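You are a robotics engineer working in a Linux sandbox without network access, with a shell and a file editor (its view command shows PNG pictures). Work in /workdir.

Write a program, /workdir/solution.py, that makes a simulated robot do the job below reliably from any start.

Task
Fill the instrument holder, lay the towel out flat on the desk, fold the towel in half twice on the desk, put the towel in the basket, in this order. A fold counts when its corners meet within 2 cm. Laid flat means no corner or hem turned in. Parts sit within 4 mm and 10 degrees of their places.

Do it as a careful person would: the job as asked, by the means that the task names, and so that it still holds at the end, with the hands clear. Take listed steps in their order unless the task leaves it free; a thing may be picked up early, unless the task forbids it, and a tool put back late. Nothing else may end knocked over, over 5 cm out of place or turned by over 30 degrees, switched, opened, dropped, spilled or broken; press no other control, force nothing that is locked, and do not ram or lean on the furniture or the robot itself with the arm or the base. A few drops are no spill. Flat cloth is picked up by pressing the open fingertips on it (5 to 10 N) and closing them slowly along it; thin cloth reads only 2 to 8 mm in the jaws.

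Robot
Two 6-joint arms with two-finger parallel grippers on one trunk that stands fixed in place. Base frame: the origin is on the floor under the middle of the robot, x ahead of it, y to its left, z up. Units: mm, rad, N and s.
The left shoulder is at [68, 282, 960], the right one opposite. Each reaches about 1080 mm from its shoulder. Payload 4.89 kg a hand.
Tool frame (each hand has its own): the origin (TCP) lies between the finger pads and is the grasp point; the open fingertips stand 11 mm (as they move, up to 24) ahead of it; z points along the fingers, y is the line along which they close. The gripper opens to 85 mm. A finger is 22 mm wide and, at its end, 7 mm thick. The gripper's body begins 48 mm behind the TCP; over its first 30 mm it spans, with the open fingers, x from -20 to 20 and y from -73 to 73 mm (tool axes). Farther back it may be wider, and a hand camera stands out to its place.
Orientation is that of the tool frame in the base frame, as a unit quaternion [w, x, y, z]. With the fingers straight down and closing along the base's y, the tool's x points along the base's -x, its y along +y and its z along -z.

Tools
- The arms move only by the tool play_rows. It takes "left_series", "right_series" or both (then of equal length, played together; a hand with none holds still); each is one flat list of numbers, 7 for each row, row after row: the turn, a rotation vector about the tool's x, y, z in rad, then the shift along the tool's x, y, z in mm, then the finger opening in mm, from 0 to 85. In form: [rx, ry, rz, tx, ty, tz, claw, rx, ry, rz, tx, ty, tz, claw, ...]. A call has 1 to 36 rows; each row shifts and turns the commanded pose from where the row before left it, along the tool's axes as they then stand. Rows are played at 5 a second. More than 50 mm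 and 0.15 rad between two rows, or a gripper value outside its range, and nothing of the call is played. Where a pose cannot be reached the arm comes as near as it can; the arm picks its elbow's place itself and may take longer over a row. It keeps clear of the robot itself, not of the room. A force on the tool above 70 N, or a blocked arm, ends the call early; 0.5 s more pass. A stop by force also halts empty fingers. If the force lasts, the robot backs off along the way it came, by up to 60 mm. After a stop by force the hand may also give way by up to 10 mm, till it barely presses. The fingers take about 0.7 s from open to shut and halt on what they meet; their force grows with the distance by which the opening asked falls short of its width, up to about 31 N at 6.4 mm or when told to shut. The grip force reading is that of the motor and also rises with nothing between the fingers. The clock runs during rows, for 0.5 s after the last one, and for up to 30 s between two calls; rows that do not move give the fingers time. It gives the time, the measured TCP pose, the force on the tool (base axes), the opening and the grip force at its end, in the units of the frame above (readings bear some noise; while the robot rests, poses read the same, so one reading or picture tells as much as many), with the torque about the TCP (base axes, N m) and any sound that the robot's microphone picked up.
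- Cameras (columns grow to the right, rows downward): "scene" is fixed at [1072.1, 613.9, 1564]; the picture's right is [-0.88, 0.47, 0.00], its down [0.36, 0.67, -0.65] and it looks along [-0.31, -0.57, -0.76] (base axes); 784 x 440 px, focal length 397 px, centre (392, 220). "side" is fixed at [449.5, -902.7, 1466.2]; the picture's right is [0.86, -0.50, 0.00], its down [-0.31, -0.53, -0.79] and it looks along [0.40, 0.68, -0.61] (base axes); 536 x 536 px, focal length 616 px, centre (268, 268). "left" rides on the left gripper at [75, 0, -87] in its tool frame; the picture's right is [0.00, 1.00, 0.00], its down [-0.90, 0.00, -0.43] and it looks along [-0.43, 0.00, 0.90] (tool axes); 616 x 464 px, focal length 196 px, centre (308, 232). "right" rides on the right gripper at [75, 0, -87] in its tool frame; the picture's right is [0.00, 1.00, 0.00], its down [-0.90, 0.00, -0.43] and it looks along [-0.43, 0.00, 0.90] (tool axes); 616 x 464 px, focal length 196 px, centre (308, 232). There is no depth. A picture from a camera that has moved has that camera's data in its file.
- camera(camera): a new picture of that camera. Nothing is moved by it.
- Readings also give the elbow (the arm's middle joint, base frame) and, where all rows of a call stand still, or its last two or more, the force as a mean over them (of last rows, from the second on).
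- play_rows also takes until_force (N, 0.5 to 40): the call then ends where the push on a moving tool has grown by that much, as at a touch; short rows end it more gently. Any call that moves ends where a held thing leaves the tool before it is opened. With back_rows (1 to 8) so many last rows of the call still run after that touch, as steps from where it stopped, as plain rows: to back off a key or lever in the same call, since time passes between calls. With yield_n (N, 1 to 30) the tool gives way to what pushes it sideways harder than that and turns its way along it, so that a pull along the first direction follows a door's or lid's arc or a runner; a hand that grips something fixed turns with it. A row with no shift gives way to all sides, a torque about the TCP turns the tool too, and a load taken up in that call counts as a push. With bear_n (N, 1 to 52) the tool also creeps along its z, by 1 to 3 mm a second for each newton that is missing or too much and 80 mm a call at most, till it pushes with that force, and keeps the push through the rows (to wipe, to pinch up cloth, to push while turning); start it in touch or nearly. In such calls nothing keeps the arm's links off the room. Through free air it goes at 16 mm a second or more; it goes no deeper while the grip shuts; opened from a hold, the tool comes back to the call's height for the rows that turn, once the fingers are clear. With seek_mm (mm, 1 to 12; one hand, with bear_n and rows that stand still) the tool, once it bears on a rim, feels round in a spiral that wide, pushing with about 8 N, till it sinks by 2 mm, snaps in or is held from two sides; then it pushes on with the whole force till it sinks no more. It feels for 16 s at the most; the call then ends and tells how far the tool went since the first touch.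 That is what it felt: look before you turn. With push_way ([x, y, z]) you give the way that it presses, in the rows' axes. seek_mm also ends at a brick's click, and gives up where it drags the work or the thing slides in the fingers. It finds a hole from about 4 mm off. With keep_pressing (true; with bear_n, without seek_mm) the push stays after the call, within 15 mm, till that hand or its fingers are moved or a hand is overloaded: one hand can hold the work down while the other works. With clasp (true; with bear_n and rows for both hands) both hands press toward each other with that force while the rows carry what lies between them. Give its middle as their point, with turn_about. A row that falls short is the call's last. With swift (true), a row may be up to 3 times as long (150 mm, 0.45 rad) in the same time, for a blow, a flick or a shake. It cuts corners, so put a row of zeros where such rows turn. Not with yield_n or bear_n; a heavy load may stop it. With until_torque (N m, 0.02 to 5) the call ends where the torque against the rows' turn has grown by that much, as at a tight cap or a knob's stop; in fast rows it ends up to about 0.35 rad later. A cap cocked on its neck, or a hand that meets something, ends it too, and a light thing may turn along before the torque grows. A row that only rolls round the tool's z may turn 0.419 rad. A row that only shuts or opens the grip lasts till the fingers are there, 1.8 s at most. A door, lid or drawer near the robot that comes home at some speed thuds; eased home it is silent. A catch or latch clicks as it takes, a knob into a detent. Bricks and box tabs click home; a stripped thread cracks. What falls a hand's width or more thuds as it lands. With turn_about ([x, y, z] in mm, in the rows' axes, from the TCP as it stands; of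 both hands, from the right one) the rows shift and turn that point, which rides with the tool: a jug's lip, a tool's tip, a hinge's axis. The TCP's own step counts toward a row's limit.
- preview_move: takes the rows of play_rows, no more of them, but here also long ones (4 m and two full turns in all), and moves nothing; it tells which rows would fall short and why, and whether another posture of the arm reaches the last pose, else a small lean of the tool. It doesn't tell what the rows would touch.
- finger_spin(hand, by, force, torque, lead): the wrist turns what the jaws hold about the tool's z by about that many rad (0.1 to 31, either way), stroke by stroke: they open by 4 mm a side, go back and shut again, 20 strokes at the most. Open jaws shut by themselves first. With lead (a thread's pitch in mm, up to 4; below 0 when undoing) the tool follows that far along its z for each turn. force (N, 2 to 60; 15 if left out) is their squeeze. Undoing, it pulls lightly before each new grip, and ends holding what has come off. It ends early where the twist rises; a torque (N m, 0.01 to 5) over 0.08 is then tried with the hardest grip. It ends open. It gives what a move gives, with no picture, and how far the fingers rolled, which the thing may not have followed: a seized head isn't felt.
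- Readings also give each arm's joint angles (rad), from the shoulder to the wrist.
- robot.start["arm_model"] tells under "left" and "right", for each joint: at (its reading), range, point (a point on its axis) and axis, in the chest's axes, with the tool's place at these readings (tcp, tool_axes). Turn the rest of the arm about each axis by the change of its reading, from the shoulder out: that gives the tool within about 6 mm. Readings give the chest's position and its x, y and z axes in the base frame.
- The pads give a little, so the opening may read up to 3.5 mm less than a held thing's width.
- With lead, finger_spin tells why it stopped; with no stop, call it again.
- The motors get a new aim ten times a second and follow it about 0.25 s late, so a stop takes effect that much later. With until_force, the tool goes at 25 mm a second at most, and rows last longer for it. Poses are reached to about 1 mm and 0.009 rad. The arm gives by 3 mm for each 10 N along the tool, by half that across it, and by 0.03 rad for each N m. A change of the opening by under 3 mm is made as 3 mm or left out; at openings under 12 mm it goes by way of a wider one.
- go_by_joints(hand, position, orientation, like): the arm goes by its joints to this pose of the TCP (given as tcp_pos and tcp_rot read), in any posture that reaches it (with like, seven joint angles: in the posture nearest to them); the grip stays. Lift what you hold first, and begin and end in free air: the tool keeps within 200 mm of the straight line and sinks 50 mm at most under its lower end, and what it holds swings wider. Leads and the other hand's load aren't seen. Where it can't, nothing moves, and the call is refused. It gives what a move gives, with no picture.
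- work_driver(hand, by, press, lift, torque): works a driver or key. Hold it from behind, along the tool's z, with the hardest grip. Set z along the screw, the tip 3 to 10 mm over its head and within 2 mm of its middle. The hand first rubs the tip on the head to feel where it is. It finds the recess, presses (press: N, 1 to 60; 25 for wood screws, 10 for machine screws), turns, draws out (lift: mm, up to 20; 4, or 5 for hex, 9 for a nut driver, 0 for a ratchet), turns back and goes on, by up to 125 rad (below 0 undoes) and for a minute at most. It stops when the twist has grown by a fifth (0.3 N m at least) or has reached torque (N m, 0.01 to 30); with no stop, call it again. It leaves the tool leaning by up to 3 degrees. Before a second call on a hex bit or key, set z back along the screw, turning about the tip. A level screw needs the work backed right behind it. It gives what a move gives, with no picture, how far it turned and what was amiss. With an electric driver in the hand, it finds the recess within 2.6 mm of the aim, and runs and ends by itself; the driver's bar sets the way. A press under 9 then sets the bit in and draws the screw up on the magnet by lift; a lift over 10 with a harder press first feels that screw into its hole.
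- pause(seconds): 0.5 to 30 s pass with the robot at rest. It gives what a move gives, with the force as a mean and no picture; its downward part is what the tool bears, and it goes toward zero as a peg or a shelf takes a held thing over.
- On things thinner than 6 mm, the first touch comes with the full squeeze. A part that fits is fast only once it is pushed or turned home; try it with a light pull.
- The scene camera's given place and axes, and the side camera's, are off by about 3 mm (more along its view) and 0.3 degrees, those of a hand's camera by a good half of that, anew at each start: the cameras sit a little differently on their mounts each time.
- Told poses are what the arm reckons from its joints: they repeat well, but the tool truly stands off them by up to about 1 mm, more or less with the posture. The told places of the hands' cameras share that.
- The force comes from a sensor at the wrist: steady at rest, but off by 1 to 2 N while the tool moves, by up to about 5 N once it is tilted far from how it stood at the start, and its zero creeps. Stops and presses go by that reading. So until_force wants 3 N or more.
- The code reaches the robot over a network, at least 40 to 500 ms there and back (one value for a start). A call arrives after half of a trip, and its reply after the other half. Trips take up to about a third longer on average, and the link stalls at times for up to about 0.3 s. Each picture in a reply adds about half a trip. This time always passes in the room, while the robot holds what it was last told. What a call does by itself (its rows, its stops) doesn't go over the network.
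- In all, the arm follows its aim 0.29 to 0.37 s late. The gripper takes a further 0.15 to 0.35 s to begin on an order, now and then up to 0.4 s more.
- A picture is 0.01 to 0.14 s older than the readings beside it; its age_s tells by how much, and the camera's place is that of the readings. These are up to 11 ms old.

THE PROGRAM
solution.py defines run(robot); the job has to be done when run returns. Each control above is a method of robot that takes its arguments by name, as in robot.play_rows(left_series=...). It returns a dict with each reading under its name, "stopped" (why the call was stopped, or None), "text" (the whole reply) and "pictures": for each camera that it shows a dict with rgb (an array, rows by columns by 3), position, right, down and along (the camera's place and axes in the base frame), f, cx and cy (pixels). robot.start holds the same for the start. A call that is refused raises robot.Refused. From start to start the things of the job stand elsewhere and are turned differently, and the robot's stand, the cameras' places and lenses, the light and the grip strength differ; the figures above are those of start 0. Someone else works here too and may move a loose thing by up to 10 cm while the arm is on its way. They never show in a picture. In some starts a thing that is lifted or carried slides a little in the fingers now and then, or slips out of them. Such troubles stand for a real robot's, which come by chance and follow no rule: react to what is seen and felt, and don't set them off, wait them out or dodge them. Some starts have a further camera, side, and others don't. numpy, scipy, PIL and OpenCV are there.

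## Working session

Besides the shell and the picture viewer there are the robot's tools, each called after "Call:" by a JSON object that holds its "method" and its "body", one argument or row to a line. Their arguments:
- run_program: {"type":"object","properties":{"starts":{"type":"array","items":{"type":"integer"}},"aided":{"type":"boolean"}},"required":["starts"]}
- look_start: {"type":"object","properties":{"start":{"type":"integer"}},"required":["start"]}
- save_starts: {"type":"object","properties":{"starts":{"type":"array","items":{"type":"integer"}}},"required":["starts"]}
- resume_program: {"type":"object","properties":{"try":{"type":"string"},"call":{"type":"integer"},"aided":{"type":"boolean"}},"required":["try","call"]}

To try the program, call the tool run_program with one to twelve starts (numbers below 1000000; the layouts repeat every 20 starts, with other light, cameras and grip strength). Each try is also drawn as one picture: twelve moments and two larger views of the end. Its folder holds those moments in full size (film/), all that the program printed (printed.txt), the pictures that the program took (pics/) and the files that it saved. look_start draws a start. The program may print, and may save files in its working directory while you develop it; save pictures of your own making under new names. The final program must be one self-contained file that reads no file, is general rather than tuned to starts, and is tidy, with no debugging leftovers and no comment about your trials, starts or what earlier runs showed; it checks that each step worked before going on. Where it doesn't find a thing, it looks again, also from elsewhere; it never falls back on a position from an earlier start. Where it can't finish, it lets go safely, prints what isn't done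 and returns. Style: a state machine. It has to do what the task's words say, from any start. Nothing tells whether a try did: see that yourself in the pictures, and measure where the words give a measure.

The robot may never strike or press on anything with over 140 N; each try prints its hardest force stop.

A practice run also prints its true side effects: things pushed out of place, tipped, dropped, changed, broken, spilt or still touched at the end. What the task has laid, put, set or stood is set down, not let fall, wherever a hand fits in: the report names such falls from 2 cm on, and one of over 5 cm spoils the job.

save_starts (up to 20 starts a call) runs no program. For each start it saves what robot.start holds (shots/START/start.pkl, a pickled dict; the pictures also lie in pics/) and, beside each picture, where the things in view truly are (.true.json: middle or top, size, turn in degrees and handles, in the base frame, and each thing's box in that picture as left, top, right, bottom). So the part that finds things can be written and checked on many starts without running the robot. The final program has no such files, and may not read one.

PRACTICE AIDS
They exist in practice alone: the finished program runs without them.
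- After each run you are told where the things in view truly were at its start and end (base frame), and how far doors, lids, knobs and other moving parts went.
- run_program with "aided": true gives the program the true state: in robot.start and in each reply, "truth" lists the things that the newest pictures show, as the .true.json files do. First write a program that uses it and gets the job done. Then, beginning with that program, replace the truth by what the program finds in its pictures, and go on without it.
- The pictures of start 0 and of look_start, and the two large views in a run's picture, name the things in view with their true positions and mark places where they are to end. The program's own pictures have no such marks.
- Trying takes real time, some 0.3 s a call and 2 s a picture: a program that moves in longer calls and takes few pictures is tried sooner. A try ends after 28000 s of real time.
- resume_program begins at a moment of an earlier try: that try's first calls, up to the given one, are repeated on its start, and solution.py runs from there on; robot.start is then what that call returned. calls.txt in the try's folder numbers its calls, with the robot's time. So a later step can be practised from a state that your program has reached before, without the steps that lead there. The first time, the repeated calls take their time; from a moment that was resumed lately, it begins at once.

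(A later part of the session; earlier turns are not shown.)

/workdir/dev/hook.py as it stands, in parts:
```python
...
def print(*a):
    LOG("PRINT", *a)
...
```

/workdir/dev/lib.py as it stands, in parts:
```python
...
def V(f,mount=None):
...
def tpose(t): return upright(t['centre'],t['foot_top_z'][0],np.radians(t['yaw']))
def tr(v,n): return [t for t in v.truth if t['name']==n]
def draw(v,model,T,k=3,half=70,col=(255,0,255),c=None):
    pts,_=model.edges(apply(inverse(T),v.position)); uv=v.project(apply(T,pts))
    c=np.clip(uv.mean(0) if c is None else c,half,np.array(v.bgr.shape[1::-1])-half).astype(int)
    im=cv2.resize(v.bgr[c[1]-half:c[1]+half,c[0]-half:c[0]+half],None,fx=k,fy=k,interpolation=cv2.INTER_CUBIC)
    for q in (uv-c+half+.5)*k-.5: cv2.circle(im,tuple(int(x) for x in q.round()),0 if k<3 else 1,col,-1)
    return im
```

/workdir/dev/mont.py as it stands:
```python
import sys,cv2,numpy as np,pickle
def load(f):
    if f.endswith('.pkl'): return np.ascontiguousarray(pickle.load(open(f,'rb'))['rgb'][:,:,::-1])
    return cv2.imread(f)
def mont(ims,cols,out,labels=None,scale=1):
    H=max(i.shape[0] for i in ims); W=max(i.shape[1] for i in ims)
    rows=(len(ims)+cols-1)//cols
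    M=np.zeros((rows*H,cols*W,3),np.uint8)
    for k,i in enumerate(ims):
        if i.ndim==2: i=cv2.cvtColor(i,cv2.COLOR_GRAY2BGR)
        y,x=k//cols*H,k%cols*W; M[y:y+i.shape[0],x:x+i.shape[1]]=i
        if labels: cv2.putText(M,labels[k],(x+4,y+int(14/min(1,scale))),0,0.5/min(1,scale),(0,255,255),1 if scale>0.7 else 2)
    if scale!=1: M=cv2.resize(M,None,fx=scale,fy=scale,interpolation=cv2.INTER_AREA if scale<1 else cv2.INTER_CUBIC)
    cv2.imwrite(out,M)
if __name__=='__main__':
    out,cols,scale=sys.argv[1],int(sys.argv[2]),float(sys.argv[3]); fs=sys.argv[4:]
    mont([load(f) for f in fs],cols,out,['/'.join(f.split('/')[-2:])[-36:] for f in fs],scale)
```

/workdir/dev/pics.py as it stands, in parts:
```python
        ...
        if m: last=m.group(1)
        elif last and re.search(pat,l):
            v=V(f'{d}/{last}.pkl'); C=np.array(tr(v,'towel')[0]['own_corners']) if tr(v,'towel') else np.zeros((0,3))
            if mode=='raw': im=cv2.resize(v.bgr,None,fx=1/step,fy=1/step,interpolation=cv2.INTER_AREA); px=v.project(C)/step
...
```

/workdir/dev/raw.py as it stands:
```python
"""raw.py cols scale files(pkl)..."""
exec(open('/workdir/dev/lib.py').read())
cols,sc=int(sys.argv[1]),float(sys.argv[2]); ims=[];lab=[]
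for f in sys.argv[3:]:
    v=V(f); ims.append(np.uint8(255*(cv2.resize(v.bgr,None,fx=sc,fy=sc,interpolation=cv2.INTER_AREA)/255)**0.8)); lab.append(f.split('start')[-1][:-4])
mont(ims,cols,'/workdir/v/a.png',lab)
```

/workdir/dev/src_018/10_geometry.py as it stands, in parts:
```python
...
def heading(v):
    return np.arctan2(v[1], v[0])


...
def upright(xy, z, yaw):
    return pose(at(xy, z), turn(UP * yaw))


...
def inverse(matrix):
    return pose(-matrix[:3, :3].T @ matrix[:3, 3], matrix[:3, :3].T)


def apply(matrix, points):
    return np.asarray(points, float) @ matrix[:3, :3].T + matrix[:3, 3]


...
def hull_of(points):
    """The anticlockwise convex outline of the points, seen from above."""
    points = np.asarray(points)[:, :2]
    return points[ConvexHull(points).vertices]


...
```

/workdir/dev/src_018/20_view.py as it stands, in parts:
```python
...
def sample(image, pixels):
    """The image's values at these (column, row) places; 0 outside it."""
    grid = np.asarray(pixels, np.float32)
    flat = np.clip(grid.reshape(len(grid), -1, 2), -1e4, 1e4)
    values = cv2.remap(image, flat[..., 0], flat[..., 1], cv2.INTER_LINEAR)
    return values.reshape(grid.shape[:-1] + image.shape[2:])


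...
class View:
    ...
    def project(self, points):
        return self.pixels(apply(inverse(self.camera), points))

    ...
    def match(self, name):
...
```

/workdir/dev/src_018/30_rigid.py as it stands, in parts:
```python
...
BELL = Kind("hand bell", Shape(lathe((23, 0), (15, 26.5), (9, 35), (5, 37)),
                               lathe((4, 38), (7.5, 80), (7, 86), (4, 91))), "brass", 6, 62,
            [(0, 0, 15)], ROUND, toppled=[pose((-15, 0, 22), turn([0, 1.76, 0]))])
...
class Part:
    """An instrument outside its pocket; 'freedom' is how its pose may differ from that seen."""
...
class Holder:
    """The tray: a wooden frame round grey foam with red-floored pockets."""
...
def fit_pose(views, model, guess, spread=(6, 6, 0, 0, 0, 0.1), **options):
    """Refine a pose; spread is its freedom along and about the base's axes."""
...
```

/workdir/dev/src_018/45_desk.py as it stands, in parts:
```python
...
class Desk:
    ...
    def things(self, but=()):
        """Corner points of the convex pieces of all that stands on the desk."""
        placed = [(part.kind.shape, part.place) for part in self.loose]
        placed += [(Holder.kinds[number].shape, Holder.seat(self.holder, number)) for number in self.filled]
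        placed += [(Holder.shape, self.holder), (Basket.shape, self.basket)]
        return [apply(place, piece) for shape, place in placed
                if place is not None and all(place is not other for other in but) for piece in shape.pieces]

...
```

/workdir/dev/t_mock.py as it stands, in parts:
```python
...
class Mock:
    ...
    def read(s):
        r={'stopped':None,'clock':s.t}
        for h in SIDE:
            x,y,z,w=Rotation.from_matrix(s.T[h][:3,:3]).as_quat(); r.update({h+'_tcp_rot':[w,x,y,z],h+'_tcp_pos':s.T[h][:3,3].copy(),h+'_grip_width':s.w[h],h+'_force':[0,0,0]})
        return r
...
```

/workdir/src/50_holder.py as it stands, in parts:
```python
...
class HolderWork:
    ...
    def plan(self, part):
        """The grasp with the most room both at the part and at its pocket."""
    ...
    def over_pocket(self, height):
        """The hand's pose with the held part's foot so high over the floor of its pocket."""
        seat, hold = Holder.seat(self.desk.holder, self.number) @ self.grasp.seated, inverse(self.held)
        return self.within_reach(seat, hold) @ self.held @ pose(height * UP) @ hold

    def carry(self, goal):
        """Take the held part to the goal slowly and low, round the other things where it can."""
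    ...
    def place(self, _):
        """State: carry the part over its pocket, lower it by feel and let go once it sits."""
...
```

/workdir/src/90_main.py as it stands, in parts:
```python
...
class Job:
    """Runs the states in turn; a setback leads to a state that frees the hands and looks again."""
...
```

```bash
cd /workdir; grep -n -E "tone block" runs/020_start47/log.txt | cut -c1-170 | head -20; cat > dev/t_carry.py <<'E'
exec(open('/workdir/dev/t_mock.py').read().split('def rect')[0])
m=Mock(); J=Job(m); w=J.holder; d=J.desk; d.edge=594.; d.holder=upright((915.6,153),739.6,np.radians(100.76)); d.filled={0,1,2,4,5}
LOG=lambda *a:None
p=Part(BELL,upright((780.6,184.4),739.6,0),(4,4,0,0,0,0),1); w.number=3; w.kind=BELL; d.loose=[p]; g=w.grasp=w.plan(p); d.loose=[]
m.T['left']=p.place@g.taken@g.hold; J.rig.reading=m.read(); w.held=inverse(g.hold)
pl=J.rig.play
def play(paths,**k):
    for T,_ in paths['left']: print(T[:3,3],np.degrees(heading(T[:,0])).round(), (T@w.held)[2,3].round())
J.rig.play=play
w.carry(w.over_pocket(28)); print(hull_of(d.things()[0]))
E
python3 dev/t_carry.py; python3 - <<'E'
import pickle
for n in (14,15,16,17,18,19,20,21,40,41,42,43):
    p=pickle.load(open('/workdir/runs/020_start47/s%03d_left.pkl'%n,'rb'))
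    print(n,[(t['name'][:5],t['centre'],t['tilt']) for t in p['truth'] if t['name'] in('tone block','hand bell')])
E
```

```text
12:option tone block 0.89 [821.1 382.9 754.3] [-0.9 -1.1 -2.9  0.   0. ]
15:option tone block 0.62 [826.2 405.  754.3] [ 4.2 21.  -2.9  0.1  0. ]
17:option tone block 0.48 [815.6 359.2 754.3] [ -6.4 -24.8  -2.9  -0.1   0. ]
37:option tone block 0.88 [821.8 383.7 757.3] [-0.2 -0.3  0.1 -0.1  0. ]
38:option tone block 0.62 [827.  405.8 757.3] [ 5.  21.8  0.1 -0.   0. ]
42:plan tone block 11.39 lean 0.08 38 62
45:refit tone block [0.2 0.7] 1.0 err [-0.1  0.4  0.1  0.1  0. ]
48:refit tone block [0.1 0.1] 0.98 err [0.1 0.5 0.1 0.3 0. ]
55:in hand tone block [0.4 0.2 0.1] 0.95 foot [0.2 0.  0.4] err [-0.5 -0.1  0.3 -0.1  0. ] [-0.5  0.1 -0.1 -0.1  0. ]
59:insert tone block (0, 0) 12.85 [-0.3 -0.3 -0.5]
62:in hand tone block [-0.   0.   0.5] 0.9 foot [ 0.2 -0.  -0. ] err [-0.4 -0.1 -0.7 -0.1  1. ] [-0.4 -0.1 -0.6 -0.1  1. ]
66:insert tone block (0, 0) -0.34 [-0.2  0.5  0.5]
146:seated tone block colour 0.87 agree 0.75 raised 3.24 true [ 1.8  0.7 -6.9  0.8 29. ]
234:seated tone block colour 0.71 agree 0.76 raised 4.51 true [ 3.7 -0.3 -7.9 -0.3 31. ]
276:seated tone block colour 1.0 agree 0.65 raised -2.31 true [-6.3 -2.3 -7.9 -0.3 58. ]
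318:seated tone block colour 1.0 agree 0.59 raised 0.04 true [-5.  -2.3 -7.9 -0.3 58. ]
360:seated tone block colour 1.0 agree 0.64 raised -1.23 true [-5.5 -2.4 -7.9 -0.2 58. ]
402:seated tone block colour 1.0 agree 0.6 raised -1.13 true [-5.3 -2.2 -7.9 -0.2 58. ]
486:seated tone block colour 1.0 agree 0.73 raised 10.62 true [  3.6 -13.1  -8.9  -0.3  90. ]
492:option tone block 0.9 [858.9 116.2 772.2] [-0.   0.1 -0.1 -0.2 90. ]
[780.6  184.4  833.04] 165.0 748.0
[780.6  184.4  857.04] 165.0 772.0
[782.68 177.34 857.04] 166.0 772.0
[784.75 170.29 857.04] 168.0 772.0
[786.83 163.23 857.04] 169.0 772.0
[788.9  156.18 874.65] 170.0 789.0
[804.94 152.65 876.54] 171.0 791.0
[820.98 149.12 876.54] 172.0 791.0
[837.01 145.6  876.54] 172.0 791.0
[853.05 142.07 876.54] 173.0 791.0
[869.09 138.54 876.54] 174.0 791.0
[885.13 135.01 876.54] 174.0 791.0
[901.17 131.49 876.54] 175.0 791.0
[917.2  127.96 876.54] 176.0 791.0
[917.2  127.96 859.04] 176.0 774.0
[917.2  127.96 859.04] 176.0 774.0
[[835.03 147.92]
 [853.65  49.97]
 [890.    56.88]
 [871.38 154.83]]
14 [('tone ', [863.0, 104.0, 764.0], 0), ('hand ', [647.0, 170.0, 786.0], 0)]
15 [('tone ', [863.0, 104.0, 764.0], 0), ('hand ', [647.0, 170.0, 786.0], 0)]
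16 [('tone ', [863.0, 104.0, 764.0], 0), ('hand ', [647.0, 170.0, 786.0], 0)]
17 [('tone ', [863.0, 104.0, 764.0], 0), ('hand ', [647.0, 170.0, 786.0], 0)]
18 [('tone ', [863.0, 104.0, 764.0], 0), ('hand ', [647.0, 170.0, 786.0], 0)]
19 [('tone ', [863.0, 104.0, 764.0], 0), ('hand ', [647.0, 170.0, 786.0], 0)]
20 [('tone ', [869.0, 104.0, 772.0], 48), ('hand ', [878.0, 129.0, 821.0], 67)]
21 [('tone ', [861.0, 102.0, 771.0], 29), ('hand ', [719.0, 131.0, 755.0], 100)]
40 [('tone ', [859.0, 103.0, 772.0], 31), ('hand ', [781.0, 185.0, 786.0], 0)]
41 [('tone ', [859.0, 103.0, 772.0], 31), ('hand ', [781.0, 185.0, 786.0], 0)]
42 [('tone ', [869.0, 105.0, 773.0], 56), ('hand ', [888.0, 130.0, 836.0], 60)]
43 [('tone ', [869.0, 105.0, 772.0], 58), ('hand ', [748.0, 92.0, 786.0], 0)]
```

```bash
cd /workdir; cat src/20_view.py; grep -n snap runs/020_start35/log.txt | sed -n '30,46p' | cut -c1-30 | tr '\n' ' '
```

```text
# ---------------------------------------------------------------------------- pictures

def ramp(value, none, full):
    """A soft threshold: 0 at 'none', 1 at 'full'."""
    return np.clip((value - none) / (full - none), 0, 1)


def sample(image, pixels):
    """The image's values at these (column, row) places; 0 outside it."""
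    grid = np.asarray(pixels, np.float32)
    flat = np.clip(grid.reshape(len(grid), -1, 2), -1e4, 1e4)
    values = cv2.remap(image, flat[..., 0], flat[..., 1], cv2.INTER_LINEAR)
    return values.reshape(grid.shape[:-1] + image.shape[2:])


def line_ways(image, faint, clear):
    """The direction of the image's edges as two images, the cosine and sine of twice its angle."""
    slope = np.atleast_3d(cv2.Sobel(image, -1, 1, 0) + 1j * cv2.Sobel(image, -1, 0, 1)) / 8
    square = (slope ** 2).mean(-1)
    square *= ramp(np.sqrt(abs(square)), faint, clear) / (abs(square) + 1e-9)
    return np.float32([square.real, square.imag])


class View:
    """One picture with its camera.  'free' marks the pixels that the own hand does not hide."""

    def __init__(self, picture, mount=np.eye(4), tool=None, opening=OPEN):
        axes = np.array([picture[name] for name in ("right", "down", "along")], float).T
        self.told = pose(picture["position"], turn(rotvec(axes)))
        self.camera = self.told @ mount
        self.tool, self.colours = tool, {}
        self.focal = picture["f"]
        self.centre = np.array([picture["cx"], picture["cy"]]) - 0.5
        self.rgb = cv2.GaussianBlur(np.asarray(picture["rgb"], np.float32), (0, 0), 0.8)
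        self.free = np.ones(self.rgb.shape[:2], np.float32)
        if tool is not None:
            for piece in gripper_pieces(opening):
                self.free *= 1 - self.shadow(apply(tool, piece), grow=5)
        red, green, blue = np.moveaxis(np.log(self.rgb + 8), -1, 0)
        tones = np.dstack([green, red - green, blue - green])
        wood = (self.free > 0) & (abs(tones[..., 1] - 0.3) < 0.22) & (tones[..., 2] < -0.2)
        desk = np.median(tones[wood], 0) if wood.sum() > 2000 else (4.7, 0.26, -0.45)
        # Brightness, redness and blueness against the desk's wood, which cancels colour casts.
        self.light, self.red, self.blue = np.moveaxis(tones - np.float32(desk), -1, 0).copy()

    @property
    def position(self):
        return self.camera[:3, 3]

    def pixels(self, seen):
        """Pixels of points given in the camera's frame."""
        return self.centre + self.focal * seen[..., :2] / np.maximum(seen[..., 2:], 1.0)

    def project(self, points):
        return self.pixels(apply(inverse(self.camera), points))

    def rays(self, pixels):
        return unit(at((np.asarray(pixels) - self.centre) / self.focal, 1.0)) @ self.camera[:3, :3].T

    def on_plane(self, pixels, z):
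        rays = self.rays(pixels)
        return self.position + rays * (z - self.position[2]) / np.minimum(rays[..., 2:], -1e-3)

    def shadow(self, points, grow=0):
        """Mask of the pixels that a convex thing with these corners covers."""
        mask = np.zeros(self.rgb.shape[:2], np.float32)
        hull = cv2.convexHull(np.clip(self.project(points), -3e3, 3e3).round().astype(np.int32))
        cv2.fillConvexPoly(mask, hull, 1.0)
        if grow:
            cv2.polylines(mask, [hull], True, 1.0, 2 * grow)
        return mask

    def colour(self, name):
        """How well each pixel agrees with a material, from 0 to 1."""
        if name not in self.colours:
            self.colours[name] = np.float32(self.match(name))
        return self.colours[name]

    def match(self, name):
        light, red, blue = self.light, self.red, self.blue
        if name == "red":
            return ramp(red, 0.05, 0.25) * ramp(blue, 0.15, 0.32)
        if name == "towel":  # red with a pale sheen; 0.5 lies midway on a blurred border
            tint = (red + 0.6 * blue) * ramp(blue, 0.0, 0.15)
            border = np.maximum(0.42 * cv2.dilate(tint, np.ones((7, 7))), 0.17)
            return np.maximum(ramp(tint, 0, 2 * border), cv2.erode(tint, np.ones((5, 5))) > 0.17)
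        if name == "green":
            return ramp(red, -0.38, -0.55)
        if name == "brass":
            return ramp(blue, -0.3, -0.6) * ramp(red, -0.3, -0.15)
        if name == "pale wood":
            return ramp(light, 0.08, 0.28) * ramp(blue, 0.25, 0.13) * ramp(red, -0.35, -0.22)
        if name == "desk":
            return ramp(abs(red), 0.24, 0.14) * ramp(abs(blue), 0.3, 0.2)
        grey = ramp(abs(red + 0.28), 0.2, 0.1) * ramp(blue, 0.14, 0.27)
        if name == "dark":
            return grey * ramp(light, 0.15, -0.25)
        if name == "white":
            return grey * ramp(light, -0.25, 0.1)
        return grey


class Grid:
    """A map of the desk seen from above; rows run along x and columns along y."""

    def __init__(self, low, high, step):
        self.low, self.step = np.array(low[:2], float), step
        axes = [np.arange(a, b, step) for a, b in zip(low[:2], high[:2])]
        self.xy = np.stack(np.meshgrid(*axes, indexing="ij"), -1)

    @classmethod
    def around(cls, centre, radius, step):
        return cls(np.asarray(centre)[:2] - radius, np.asarray(centre)[:2] + radius, step)

    def cells(self, xy):
        """(column, row) of places on the desk."""
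        return ((np.asarray(xy)[..., :2] - self.low) / self.step)[..., ::-1]

    def places(self, cells):
        return np.asarray(cells, float)[..., ::-1] * self.step + self.low

    def merge(self, views, images, z):
        """The mean of the images laid on the level z, and how many views see each cell."""
        total = count = 0
        for view, image in zip(views, images):
            pixels = view.project(at(self.xy, z))
            free = sample(view.free, pixels)
            total, count = total + free * sample(np.float32(image), pixels), count + free
        return total / np.maximum(count, 0.5), count

    def colour(self, views, name, z):
        return self.merge(views, [view.colour(name) for view in views], z)[0]

    def lines(self, views, z):
        """The direction of the edges that the pictures agree on at the level z."""
        total = count = 0
        for view in views:
            pixels = view.project(at(self.xy, z))
            free = cv2.erode(sample(view.free, pixels), np.ones((3, 3)))
            total = total + free * line_ways(np.log(sample(view.rgb, pixels) + 20), 0.02, 0.07)
            count = count + free
        return total / np.maximum(count, 0.5)


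LEFT_HALF = Grid((560, -260), (1120, 640), 3)
RIGHT_HALF = Grid((520, -780), (1150, 0), 4)
183:  #101 snap s030_left ([[8 190:  #106 snap s031_left ([[8 201:  #112 snap s032_left ([[8 203:  #114 snap s033_left ([[8 205:  #116 snap s034_left ([[8 210:  #118 snap s035_left ([[8 212:  #120 snap s036_left ([[8 214:  #122 snap s037_left ([[8 219:  #124 snap s038_left ([[8 221:  #126 snap s039_left ([[8 223:  #128 snap s040_left ([[8 226:  #130 snap s041_left ([[8 228:  #132 snap s042_left ([[8 239:  #134 snap s043_left ([[8 241:  #136 snap s044_left ([[8 243:  #138 snap s045_left ([[8 246:  #140 snap s046_left ([[8 
```

```bash
cd /workdir/runs; python3 - <<'E'
import glob,re
import numpy as np
rows=[]
for f in sorted(glob.glob('01[6-9]_*/log.txt')+glob.glob('020_*/log.txt')):
    first=True
    for l in open(f):
        if l.startswith('STATE place'): first=True
        m=re.match(r'in hand (.*?) \[(.*?)\] ([\d.]+) .*err \[(.*?)\] \[(.*?)\]',l)
        if m and first:
            first=False; e=np.array(m.group(4).split(),float); e2=np.array(m.group(5).split(),float)
            rows.append((f[:12],m.group(1),float(m.group(3)),e,e2))
print(len(rows))
for k in set(r[1] for r in rows): print(k,np.percentile([r[2] for r in rows if r[1]==k and np.abs(r[3][:3]).max()<2.5],[0,5,25,50,100]))
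for r in rows:
    if np.abs(r[3][:3]).max()>2.5 and '47' not in r[0]: print(*r)
E
```

```text
164
tube shaker [0.76   0.7735 0.84   0.87   0.96  ]
pitch pipe [0.74   0.8005 0.8525 0.9    1.    ]
hand bell [0.69  0.7   0.795 0.875 0.98 ]
cowbell [0.72  0.794 0.85  0.9   0.98 ]
tone block [0.69 0.76 0.87 0.93 1.  ]
018_start3/l tube shaker 0.91 [-1.3 -0.1  4.9  0.   0. ] [-1.4 -0.   0.8  0.   0. ]
018_start8/l tone block 0.7 [ 1.1 -1.2  5.1  0.4  1. ] [ 1.1 -1.1  0.7  0.4  1. ]
018_start8/l cowbell 0.36 [0.6 0.9 9.2 0.5 0. ] [0.9 1.  6.  0.5 0. ]
018_start8/l pitch pipe 0.85 [0.9 0.9 7.4 0.  0. ] [0.6 0.8 0.8 0.  0. ]
018_start8/l hand bell 0.53 [0.5 0.3 4.7 0.  1. ] [0.3 0.3 5.9 0.  1. ]
019_start34/ pitch pipe 0.93 [ 0.1 -0.1  4.2  0.   0. ] [ 0.  -0.1  1.   0.   0. ]
019_start34/ hand bell 0.88 [0.2 0.2 4.  0.  1. ] [-0.1  0.1  0.5  0.   1. ]
020_start35/ pitch pipe 0.68 [0.9 0.8 7.6 0.  0. ] [0.6 0.9 1.7 0.  0. ]
020_start35/ tube shaker 0.57 [0.6 0.5 5.8 0.  0. ] [0.4 0.6 2.4 0.  0. ]
020_start39/ tube shaker 0.84 [-0.6  0.4  3.4  0.   1. ] [-0.6  0.4  1.5  0.   1. ]
020_start40/ tone block 0.86 [ 0.4 -0.4  2.6 -0.1  0. ] [ 0.2 -0.4  0.4 -0.1  0. ]
020_start41/ cowbell 0.27 [ 0.7 -4.2  0.5 -0.1  2. ] [ 0.7 -4.3  0.6 -0.1  2. ]
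020_start42/ hand bell 0.81 [-0.   0.1  6.4  0.   1. ] [-0.3  0.1  4.1  0.   1. ]
020_start44/ tube shaker 0.82 [-0.   0.9  4.4  0.   0. ] [-0.1  1.1  0.9  0.   0. ]
```

```bash
cd /workdir; cat dev/t_inhand2.py; cd runs/020_start35; python3 ../../dev/raw.py 2 1 s031_left.pkl s033_left.pkl s041_left.pkl s042_left.pkl
```

```text
exec(open('/workdir/dev/lib.py').read())
import re
K={k.name:k for k in Holder.kinds}
for d in sorted(glob.glob('/workdir/runs/01[678]_start*')):
    last=None; seen=set()
    for l in open(d+'/log.txt'):
        m=re.search(r'snap (\S+)',l)
        if m: last=m.group(1)
        m=re.match(r'in hand ([a-z ]+) \[',l)
        if m and m.group(1) not in seen:
            seen.add(m.group(1)); kind=K[m.group(1)]; v=V(f'{d}/{last}.pkl')
            ts=tr(v,kind.name)
            if not ts: continue
            t=min(ts,key=lambda t:np.linalg.norm(t['centre']-v.tool[:3,3]))
            if t['tilt']>1.5: continue
            best=None
            for yaw in (0,np.pi):
                T=upright(t['centre'],t['foot_top_z'][0],np.radians(t['yaw'])+yaw)
                a=fit_pose([v],kind.shape,T,(.5,.5,.5,0,0,0),reaches=(3,2))[1]
                if best is None or a>best[0]: best=a,T
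            T=best[1]; out=[]
            for s in (0,4,9,14):
                held=inverse(v.tool)@shifted(T,s*UP); pads=pose(UP*10); down=-v.tool[2,:3]
                def slid(n): return pads @ nudge([*(n[0] * down + (n[1], 0, 0)), 0, n[2], 0]) @ inverse(pads)
                fits=[]
                for s0 in (0,5,10,15):
                    n,a=align([v],kind.shape,lambda n,_:inverse(v.camera)@v.tool@slid(n+(s0,0,0))@held,(1.5,.25,.01),reaches=(8,6,4,3,2,2))
                    fits.append((a-0.004*s0,n[0]+s0-s))
                out.append('%.2f %5.1f'%max(fits))
            print(d[-11:],kind.name.ljust(12),' | '.join(out))
```

View /workdir/v/a.png

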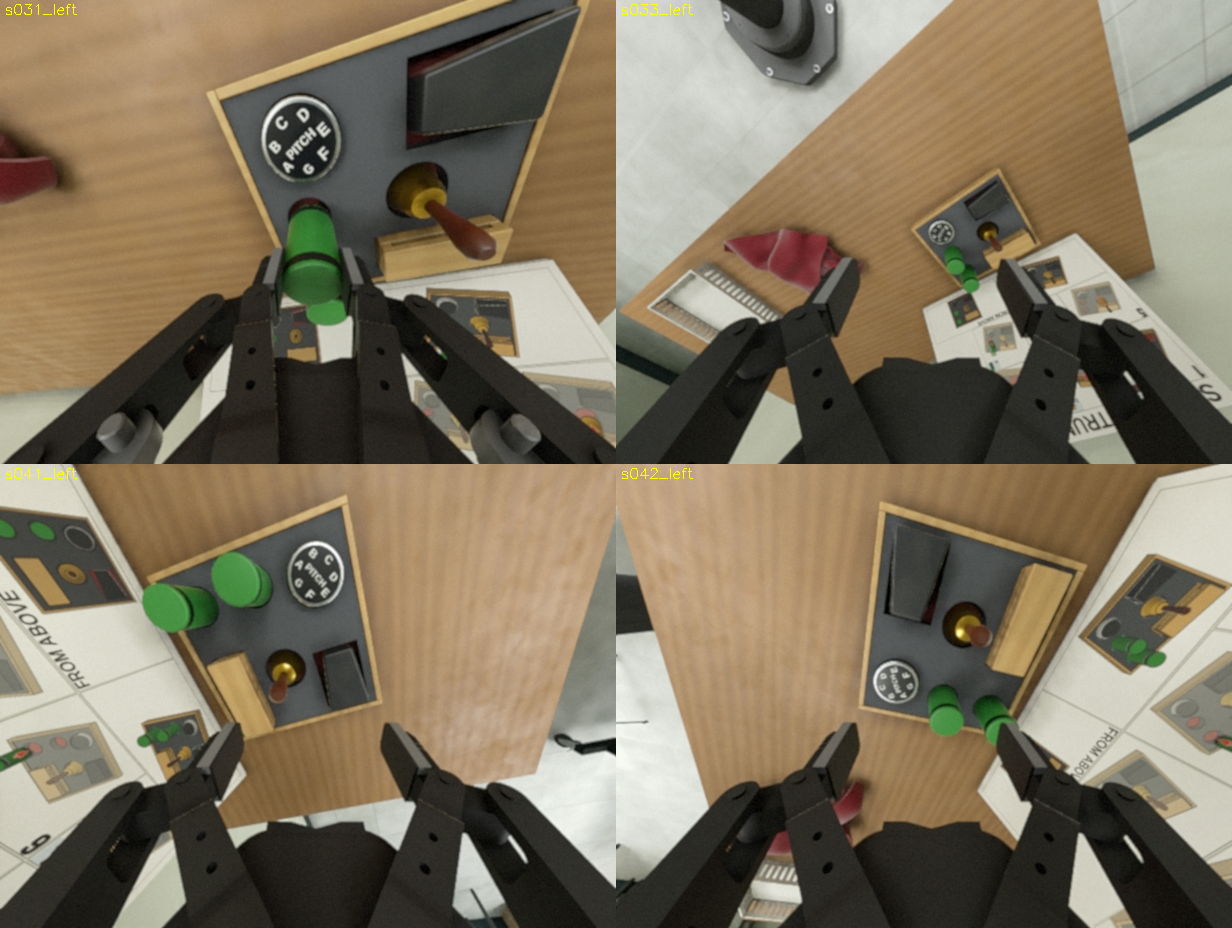

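```bash
cd /workdir; cat > dev/t1.py <<'E'
exec(open('/workdir/dev/lib.py').read())
ims=[]
H=upright((945,222.7),740.2,np.radians(-87.8))
for n in (33,41,42):
    v=V(f'/workdir/runs/020_start35/s{n:03d}_left.pkl'); ims.append(draw(v,Holder(range(6)),H,k=2 if n>33 else 3,half=135 if n>33 else 90))
    print(fit_pose([v],Holder(range(6)),H)[1])
mont(ims,3,'/workdir/v/a.png')
ims=[];lab=[]
for f in sorted(glob.glob('/workdir/runs/020_start35/s0[01]*_left.pkl'))[:12]:
    v=V(f); t=tr(v,'tone block')
    if t:
        T=tpose(t[0]); e=apply(inverse(T),v.position); c=v.project(np.array(t[0]['centre'])).astype(int); h=int(196*70/np.linalg.norm(e))+8
        ims.append(cv2.resize(cv2.getRectSubPix(v.bgr,(2*h,2*h),(float(c[0]),float(c[1]))),(160,160),interpolation=cv2.INTER_CUBIC)); lab.append('%d %d'%(e[1],e[2]))
mont(ims,10,'/workdir/v/b.png',lab)
a,b=cv2.imread('/workdir/v/a.png'),cv2.imread('/workdir/v/b.png'); w=max(a.shape[1],b.shape[1])
cv2.imwrite('/workdir/v/a.png',np.vstack([cv2.copyMakeBorder(x,0,0,0,w-x.shape[1],0) for x in (a,b)]))
E
python3 dev/t1.py; for d in runs/019_* runs/020_*; do grep -B1 -E "^seated tone" $d/log.txt | tail -2 | awk '{printf "%s ", ($1=="holder"? $NF : $5" "$7)}'; echo -n "| "; done
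```

```text
0.88044935
0.8942308
0.9255248
0.93 1.0 0.84 | 0.87 1.0 0.79 | 0.88 0.81 0.76 | 0.91 0.94 0.88 | 0.9 1.0 0.74 | 0.91 1.0 0.84 | 0.91 0.73 0.69 | 0.88 0.86 0.82 | 0.89 1.0 0.74 | 0.88 0.97 0.82 | 0.91 0.68 0.74 | 0.91 1.0 0.8 | 0.91 0.73 0.74 | 0.89 1.0 0.76 | 0.56 0.44 0.69 | 0.8 0.65 0.82 | 0.9 0.83 0.74 | 0.91 1.0 0.86 | 0.92 0.96 0.88 | 0.87 0.85 0.74 | 0.91 0.85 0.78 | 0.92 1.0 0.86 | 0.86 1.0 0.74 | 0.89 1.0 0.94 | 
```

View /workdir/v/a.png

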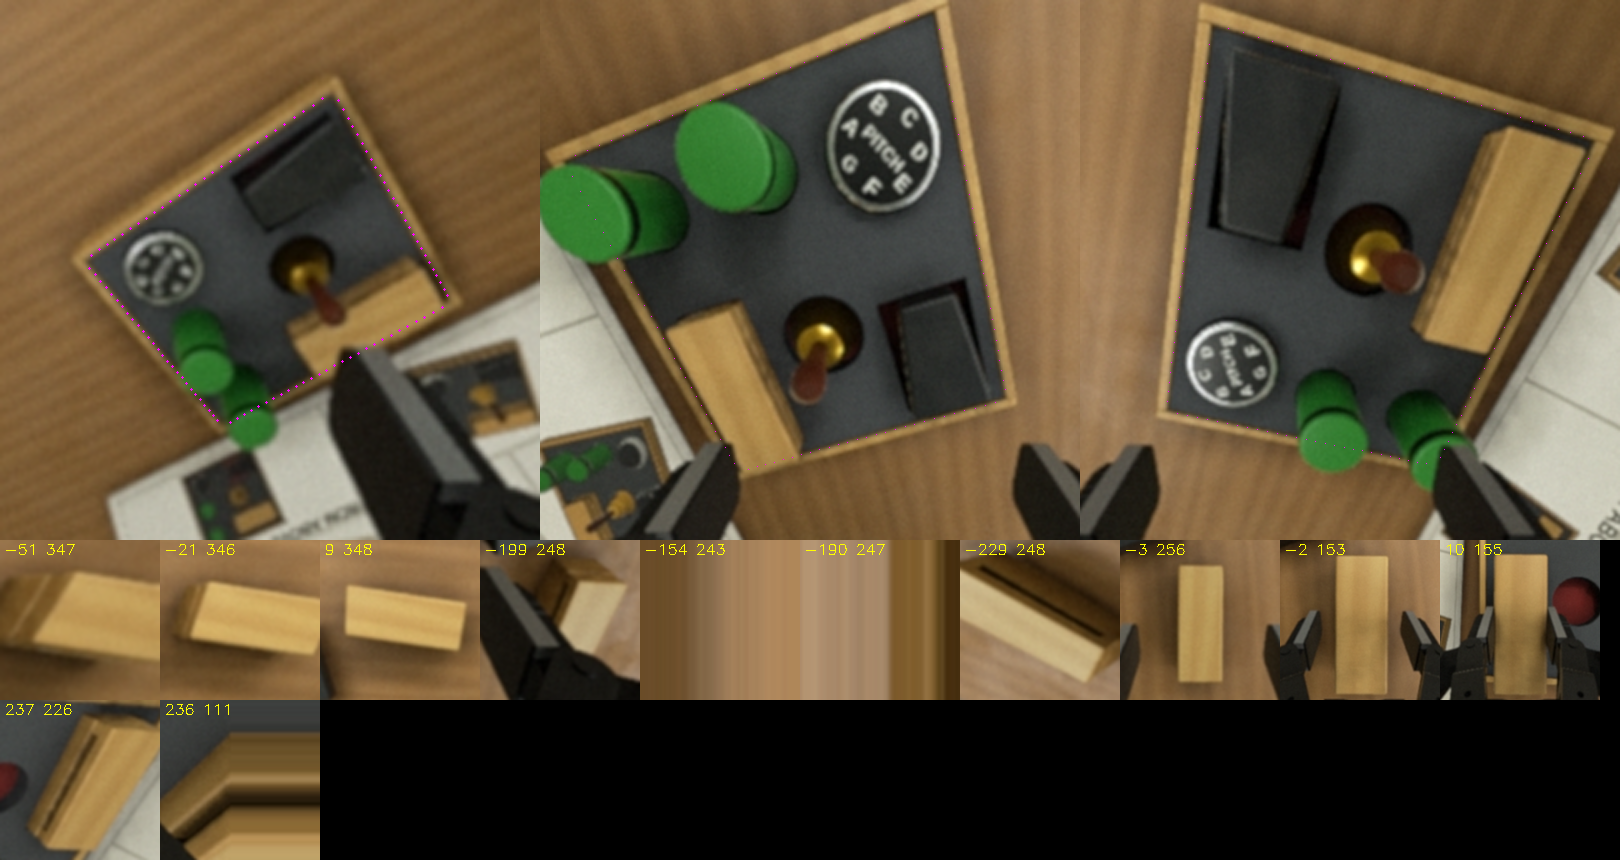

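```bash
cd /workdir; cat > dev/t1.py <<'E'
exec(open('/workdir/dev/lib.py').read())
ims=[];lab=[]
for d in sorted(glob.glob('/workdir/runs/020_start*')):
    best={}
    for f in sorted(glob.glob(d+'/s00[1-7]_left.pkl')):
        v=V(f); t=tr(v,'tone block')
        if t:
            T=tpose(t[0]); e=apply(inverse(T),v.position); c=v.project(np.array(t[0]['centre'])).astype(int); h=int(196*70/np.linalg.norm(e))+8
            if sample(v.free,[c])[0]>0 and abs(e[1])/e[2]>max(0.35,best.get(e[1]>0,(0,))[0]):
                best[e[1]>0]=(abs(e[1])/e[2],cv2.resize(cv2.getRectSubPix(v.bgr,(2*h,2*h),(float(c[0]),float(c[1]))),(130,130),interpolation=cv2.INTER_CUBIC),'%s %d'%(d[-2:],e[1]))
    if len(best)==2:
        for b in best.values(): ims.append(b[1]); lab.append(b[2])
print(t[0])
mont(ims[:8],8,'/workdir/v/a.png',lab[:8])
E
python3 dev/t1.py
```

```text
{'name': 'tone block', 'centre': [822.0, 384.0, 758.0], 'size': [100.0, 38.0, 37.0], 'yaw': -103.0, 'tilt': 0, 'foot_top_z': [740.0, 777.0]}Traceback (most recent call last):
  File "/workdir/dev/t1.py", line 14, in <module>
    mont(ims[:8],8,'/workdir/v/a.png',lab[:8])
    ~~~~^^^^^^^^^^^^^^^^^^^^^^^^^^^^^^^^^^^^^^
  File "/workdir/dev/mont.py", line 6, in mont
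    H=max(i.shape[0] for i in ims); W=max(i.shape[1] for i in ims)
ValueError: max() iterable argument is empty
```

View /workdir/v/a.png

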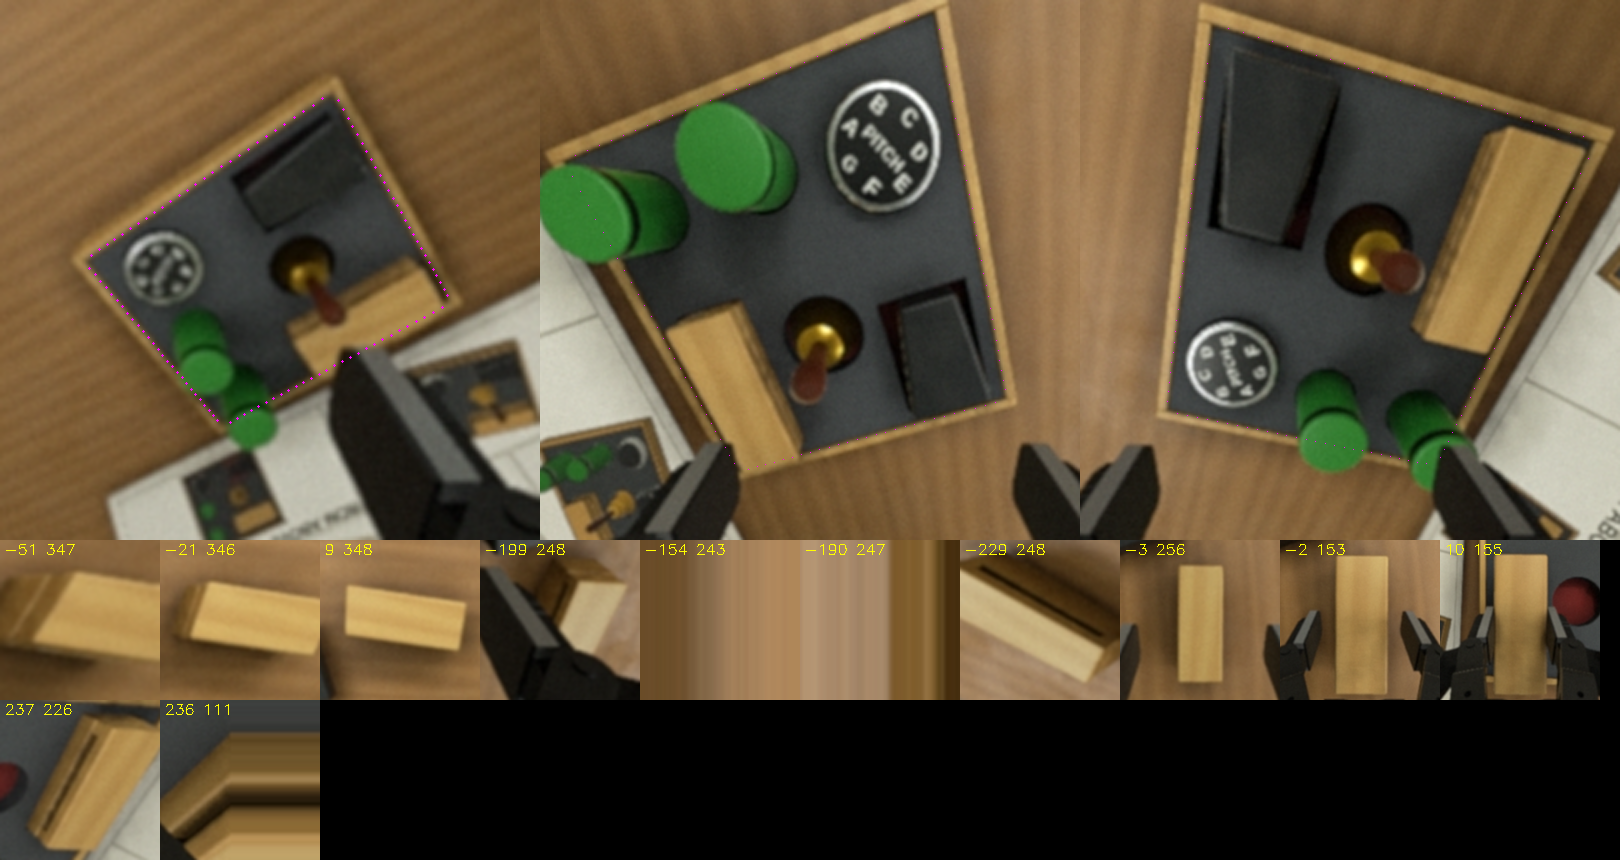

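```bash
cd /workdir; sed -i 's/if len(best)==2:/if best:/; s/ims\[:8\],8/ims[:12],12/; s/lab\[:8\]/lab[:12]/; s/(130,130)/(100,100)/' dev/t1.py; python3 dev/t1.py >/dev/null
```

```text
(no output)
```

View /workdir/v/a.png

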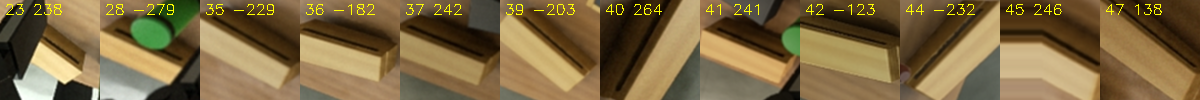

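```bash
cd /workdir/runs; for s in 23 28 36 37 39 40 41 42 44 45; do echo "== $s"; awk '/STATE find basket 0/{p=1} p' 020_start$s/log.txt | grep -E "^(STATE|PRINT|pinched|scan|spread|clamped)" | awk '/^STATE/{printf "\n%s %s@%d", $2, $3, $NF} /^PRINT/{printf " !%s", substr($0,index($0,":")+2,40)} /^pinched/{printf " %s w=%s", substr($2,1,1), $3} /^spread/{printf " g%d", $2} /^scan/{printf " [%s%s]",$2,$3} /^clamped/{printf " %s", $0}' | tr '\n' ';' ; echo; done
```

```text
== 23
;find basket@237;take corner@243 r w=6.8;take tail@263 l w=6.5;lay diagonal@293 g524;take neighbour@320 r w=4.3;lay flat@337 g241 [(0.8,-0.8)] g240 [(-0.8,-0.8)] g221 [(-1.5,-1.5)] g230 [(1.5,-1.5)] g244 [(0.8,-0.8)] g243;check flat@399;turn over@403 clamped 1 [4.7, 3.2] g266;check flat@501;fold 0@518 clamped 1 [4.0, 4.3];check fold@580;fold 1@583 clamped 2 [3.2, 6.5];check fold@655;put in@658 clamped 4 [7.2]
== 28
;find basket@228;take corner@234 r w=4.8;take tail@262 l w=4.8;lay diagonal@293 g533;take neighbour@318 !the towel's next corner does not show;recover towel@327;take tail@330 r w=3.1;lay diagonal@369 g536;take neighbour@394 !the towel's next corner does not show;recover towel@403;take tail@406 r w=4.5;lay diagonal@442 g535;take neighbour@468 !the towel's next corner does not show;recover towel@477;take tail@480 r w=3.9;lay diagonal@510 g536;take neighbour@535 !the towel's next corner does not show;recover towel@544;take tail@547 r w=3.9;lay diagonal@577 g528;take neighbour@602 !the towel's next corner does not show;recover towel@611;take tail@614 r w=3.9;lay diagonal@644 g530;take neighbour@669 !the towel's next corner does not show;recover towel@678;take tail@681 r w=3.6;lay diagonal@712 g535
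== 36
;find basket@225;take corner@231 r w=7.3;take tail@246 l w=4.5;lay diagonal@281 g538;take neighbour@306 r w=7.3;lay flat@321 g261 [(0.8,-0.8)] g263 [(-0.8,-0.8)] g244 [(-1.5,-1.5)] g247 [(1.5,-1.5)] g265 [(0.8,-0.8)] g265;check flat@390 !the towel does not lie flat;recover towel@409;find basket@416;take corner@422 r w=3.5;take tail@439 l w=3.8;lay diagonal@475 g539;take neighbour@499 r w=4.5;lay flat@514 g253 [(0.8,-0.8)] g251 [(-0.8,-0.8)] g230 [(-1.5,-1.5)] g237 [(1.5,-1.5)] g253 [(-0.8,-0.8)] g253;check flat@584;turn over@602 clamped 1 [4.9, 2.8] g267;check flat@712
== 37
;find basket@214;take corner@220 r w=4.1;take tail@235 l w=4.1;lay diagonal@266 g538;take neighbour@291 r w=4.3;lay flat@306 g255 [(0.8,-0.8)] g242 [(-0.8,-0.8)] g236 [(-1.5,-1.5)] g248 [(1.5,-1.5)] g248 [(1.5,-1.5)] g248;check flat@370;fold 0@374 clamped 1 [4.3, 3.2];check fold@435;fold 1@438 !the towel does not slide into place;recover towel@540;find basket@548;take corner@553 r w=6.0;take tail@569 l w=4.8;lay diagonal@602 g539;take neighbour@627 r w=4.1;lay flat@644 g252 [(0.8,-0.8)] g259 [(-0.8,-0.8)] g243 [(-1.5,-1.5)] g242 [(1.5,-1.5)] g252 [(0.8,-0.8)] g252;check flat@709
== 39
;find basket@330;take corner@336 r w=3.6;take tail@358 l w=7.3;lay diagonal@394 g538;take neighbour@422 r w=3.9;lay flat@446 g268 [(0.8,-0.8)] g274 [(-0.8,-0.8)] g243 [(-1.5,-1.5)] g238 [(1.5,-1.5)] g279 [(-0.8,-0.8)] g278;check flat@520;turn over@524 clamped 1 [4.5, 2.5] g267;check flat@625;fold 0@660 clamped 1 [2.5, 2.5];check fold@701;fold 1@704 clamped 2 [3.9, 3.9]
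== 40
;find basket@378;take corner@384 r w=3.1;take tail@405 l w=32.9;lay diagonal@436 g537;take neighbour@464 r w=6.6;lay flat@478 g260 [(0.8,-0.8)] g259 [(-0.8,-0.8)] g245 [(-1.5,-1.5)] g248 [(1.5,-1.5)] g257 [(0.8,-0.8)] g259;check flat@550;turn over@554 clamped 1 [4.5, 2.8] g265;check flat@658;fold 0@692 clamped 1 [2.4, 2.8]
== 41
;find basket@248;take corner@254 r w=3.5;take tail@270 l w=4.1;lay diagonal@304 g539;take neighbour@329 r w=4.3;lay flat@344 g237 [(0.8,-0.8)] g241 [(-0.8,-0.8)] g236 [(-1.5,-1.5)] g239 [(1.5,-1.5)] g250 [(-0.8,-0.8)] g249;check flat@414 !the towel does not lie flat;recover towel@418;find basket@425;take corner@431 r w=4.3;take tail@446 l w=4.3;lay diagonal@479 g538;take neighbour@503 r w=4.3;lay flat@519 g244 [(0.8,-0.8)] g244 [(-0.8,-0.8)] g229 [(-1.5,-1.5)] g235 [(1.5,-1.5)] g250 [(0.8,-0.8)] g250;check flat@586;turn over@590 clamped 1 [4.9, 4.3] g259;check flat@702;turn over@706 !the towel does not slide into place
== 42
;find basket@249;take corner@255 r w=6.4;take tail@270 l w=9.7;lay diagonal@302 g435;take tail@313 l w=6.4;lay diagonal@356 g421;take tail@366 r w=7.6;lay diagonal@407 g424;take tail@417 r w=4.4;lay diagonal@456 g433;take tail@466 l w=3.7;lay diagonal@515 g534;take neighbour@542 r w=6.9;lay flat@556 g236 [(0.8,-0.8)] g238 [(-0.8,-0.8)] g227 [(-1.5,-1.5)] g226 [(1.5,-1.5)] g245 [(-0.8,-0.8)] g244;check flat@622 !the towel does not lie flat;recover towel@625;find basket@632;take corner@638 r w=3.7;take tail@653 l w=3.7;lay diagonal@685 g539;take neighbour@708 r w=4.4
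== 44
;find basket@209;take corner@215 r w=4.0;take tail@229 l w=8.4;lay diagonal@259 g537;take neighbour@284 !the towel's next corner does not show;recover towel@292;take tail@295 r w=3.2;lay diagonal@330 g538;take neighbour@354 !the towel's next corner does not show;recover towel@363;take tail@365 r w=6.4;lay diagonal@395 g466;take tail@404 l w=4.0;lay diagonal@443 g496;take tail@454 r w=4.0;lay diagonal@491 g538;take neighbour@514 r w=3.6;lay flat@528 g261 [(0.8,-0.8)] g252 [(-0.8,-0.8)] g240 [(-1.5,-1.5)] g249 [(1.5,-1.5)] g262 [(0.8,-0.8)] g261;check flat@592;fold 0@596 clamped 1 [4.4, 2.4];check fold@656;fold 1@659 !the towel does not slide into place
== 45
;find basket@307;take corner@312 r w=6.7;take tail@332 l w=6.7;lay diagonal@363 g449;take tail@373 r w=4.8;lay diagonal@413 g466;take tail@424 l w=3.9;lay diagonal@463 g537;take neighbour@487 r w=4.5;lay flat@501 g239 [(0.8,-0.8)] g241 [(-0.8,-0.8)] g237 [(-1.5,-1.5)] g232 [(1.5,-1.5)] g239 [(0.8,-0.8)] g242;check flat@562 !the towel does not lie flat;recover towel@592;find basket@598;take corner@603 r w=3.9;take tail@617 l w=4.5;lay diagonal@648 g537;take neighbour@671 r w=4.5;lay flat@685 g241 [(0.8,-0.8)] g246 [(-0.8,-0.8)] g231 [(-1.5,-1.5)] g227 [(1.5,-1.5)] g228 [(1.5,-1.5)] g228
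```

```bash
cd /workdir/runs; for s in 23 36 37 39 40 41 42 44 45; do grep -E "^(scan)" 020_start$s/log.txt | python3 -c "
import sys,re
out=[]
for l in sys.stdin:
    m=re.match(r'scan \((.*?)\) (\d+) (.*)',l); t=eval(m.group(3)); out.append('%s:%4d %4d'%(m.group(2),t[0][1],t[1][1]))
for i in range(0,len(out),5): print('$s',' | '.join(out[i:i+5]))
"; done; cat > ../dev/pics2.py <<'E'
"""pics2.py 'regex of STATE line before' 'regex of line after snap' cols step mode dirs : only the first such picture after each STATE match"""
src=open('/workdir/dev/pics.py').read()
import sys
PRE=sys.argv.pop(1)
src=src.replace("    last=None\n","    last=None; armed=False\n",1).replace("        m=re.search(r'snap","        armed|=bool(re.search(PRE,l))\n        m=re.search(r'snap").replace("elif last and re.search(pat,l):\n","elif armed and last and re.search(pat,l):\n            armed=False\n")
exec(src)
E
python3 ../dev/pics2.py 'STATE (lay flat|turn over)' '^flat' 7 2.2 560,-350,1080,80 020_start{23,36,37,39,40,41,42,44,45}
```

```text
23 241: 160 -120 | 240: 160 -108 | 221: 159 -107 | 230: 142 -142 | 244: 146 -138
36 261:   1  -89 | 263:  -4  -92 | 245:   4  -77 | 248:  -2  -98 | 265:  39 -107
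36 254: 141 -136 | 252: 142 -138 | 230: 137 -139 | 238: 142 -137 | 254: 140 -140
37 255: 113 -165 | 243: 120 -160 | 237: 127 -166 | 249: 113 -176 | 249: 115 -175
37 253: 133 -129 | 260:  29  -31 | 244: 111  -48 | 243: 140 -131 | 253: 136 -137
39 268: 183  -75 | 275: 177  -80 | 244: 186  -88 | 238: 209  -72 | 279: 204  -78
40 260: 165 -114 | 259: 156 -105 | 245: 153 -105 | 249: 153 -136 | 258: 156 -132
41 237: -21 -121 | 241:  -4 -101 | 237:   6  -85 | 239: -13 -110 | 250: -13 -104
41 245: 150 -135 | 244: 155 -127 | 230: 167 -112 | 236: 164 -119 | 251: 151 -136
42 236: -54 -121 | 238: -47 -116 | 228: -38  -98 | 227: -55 -128 | 245: -48 -123
44 262: 122 -162 | 253: 127 -158 | 240: 131 -152 | 249: 120 -168 | 262: 122 -165
45 239: 138 -150 | 242: -35 -124 | 237: -34 -103 | 233:  99 -162 | 240:  94 -159
45 241: -14 -132 | 247:   3 -107 | 232:  10  -91 | 228:  -6 -140 | 229:  -2 -139
```

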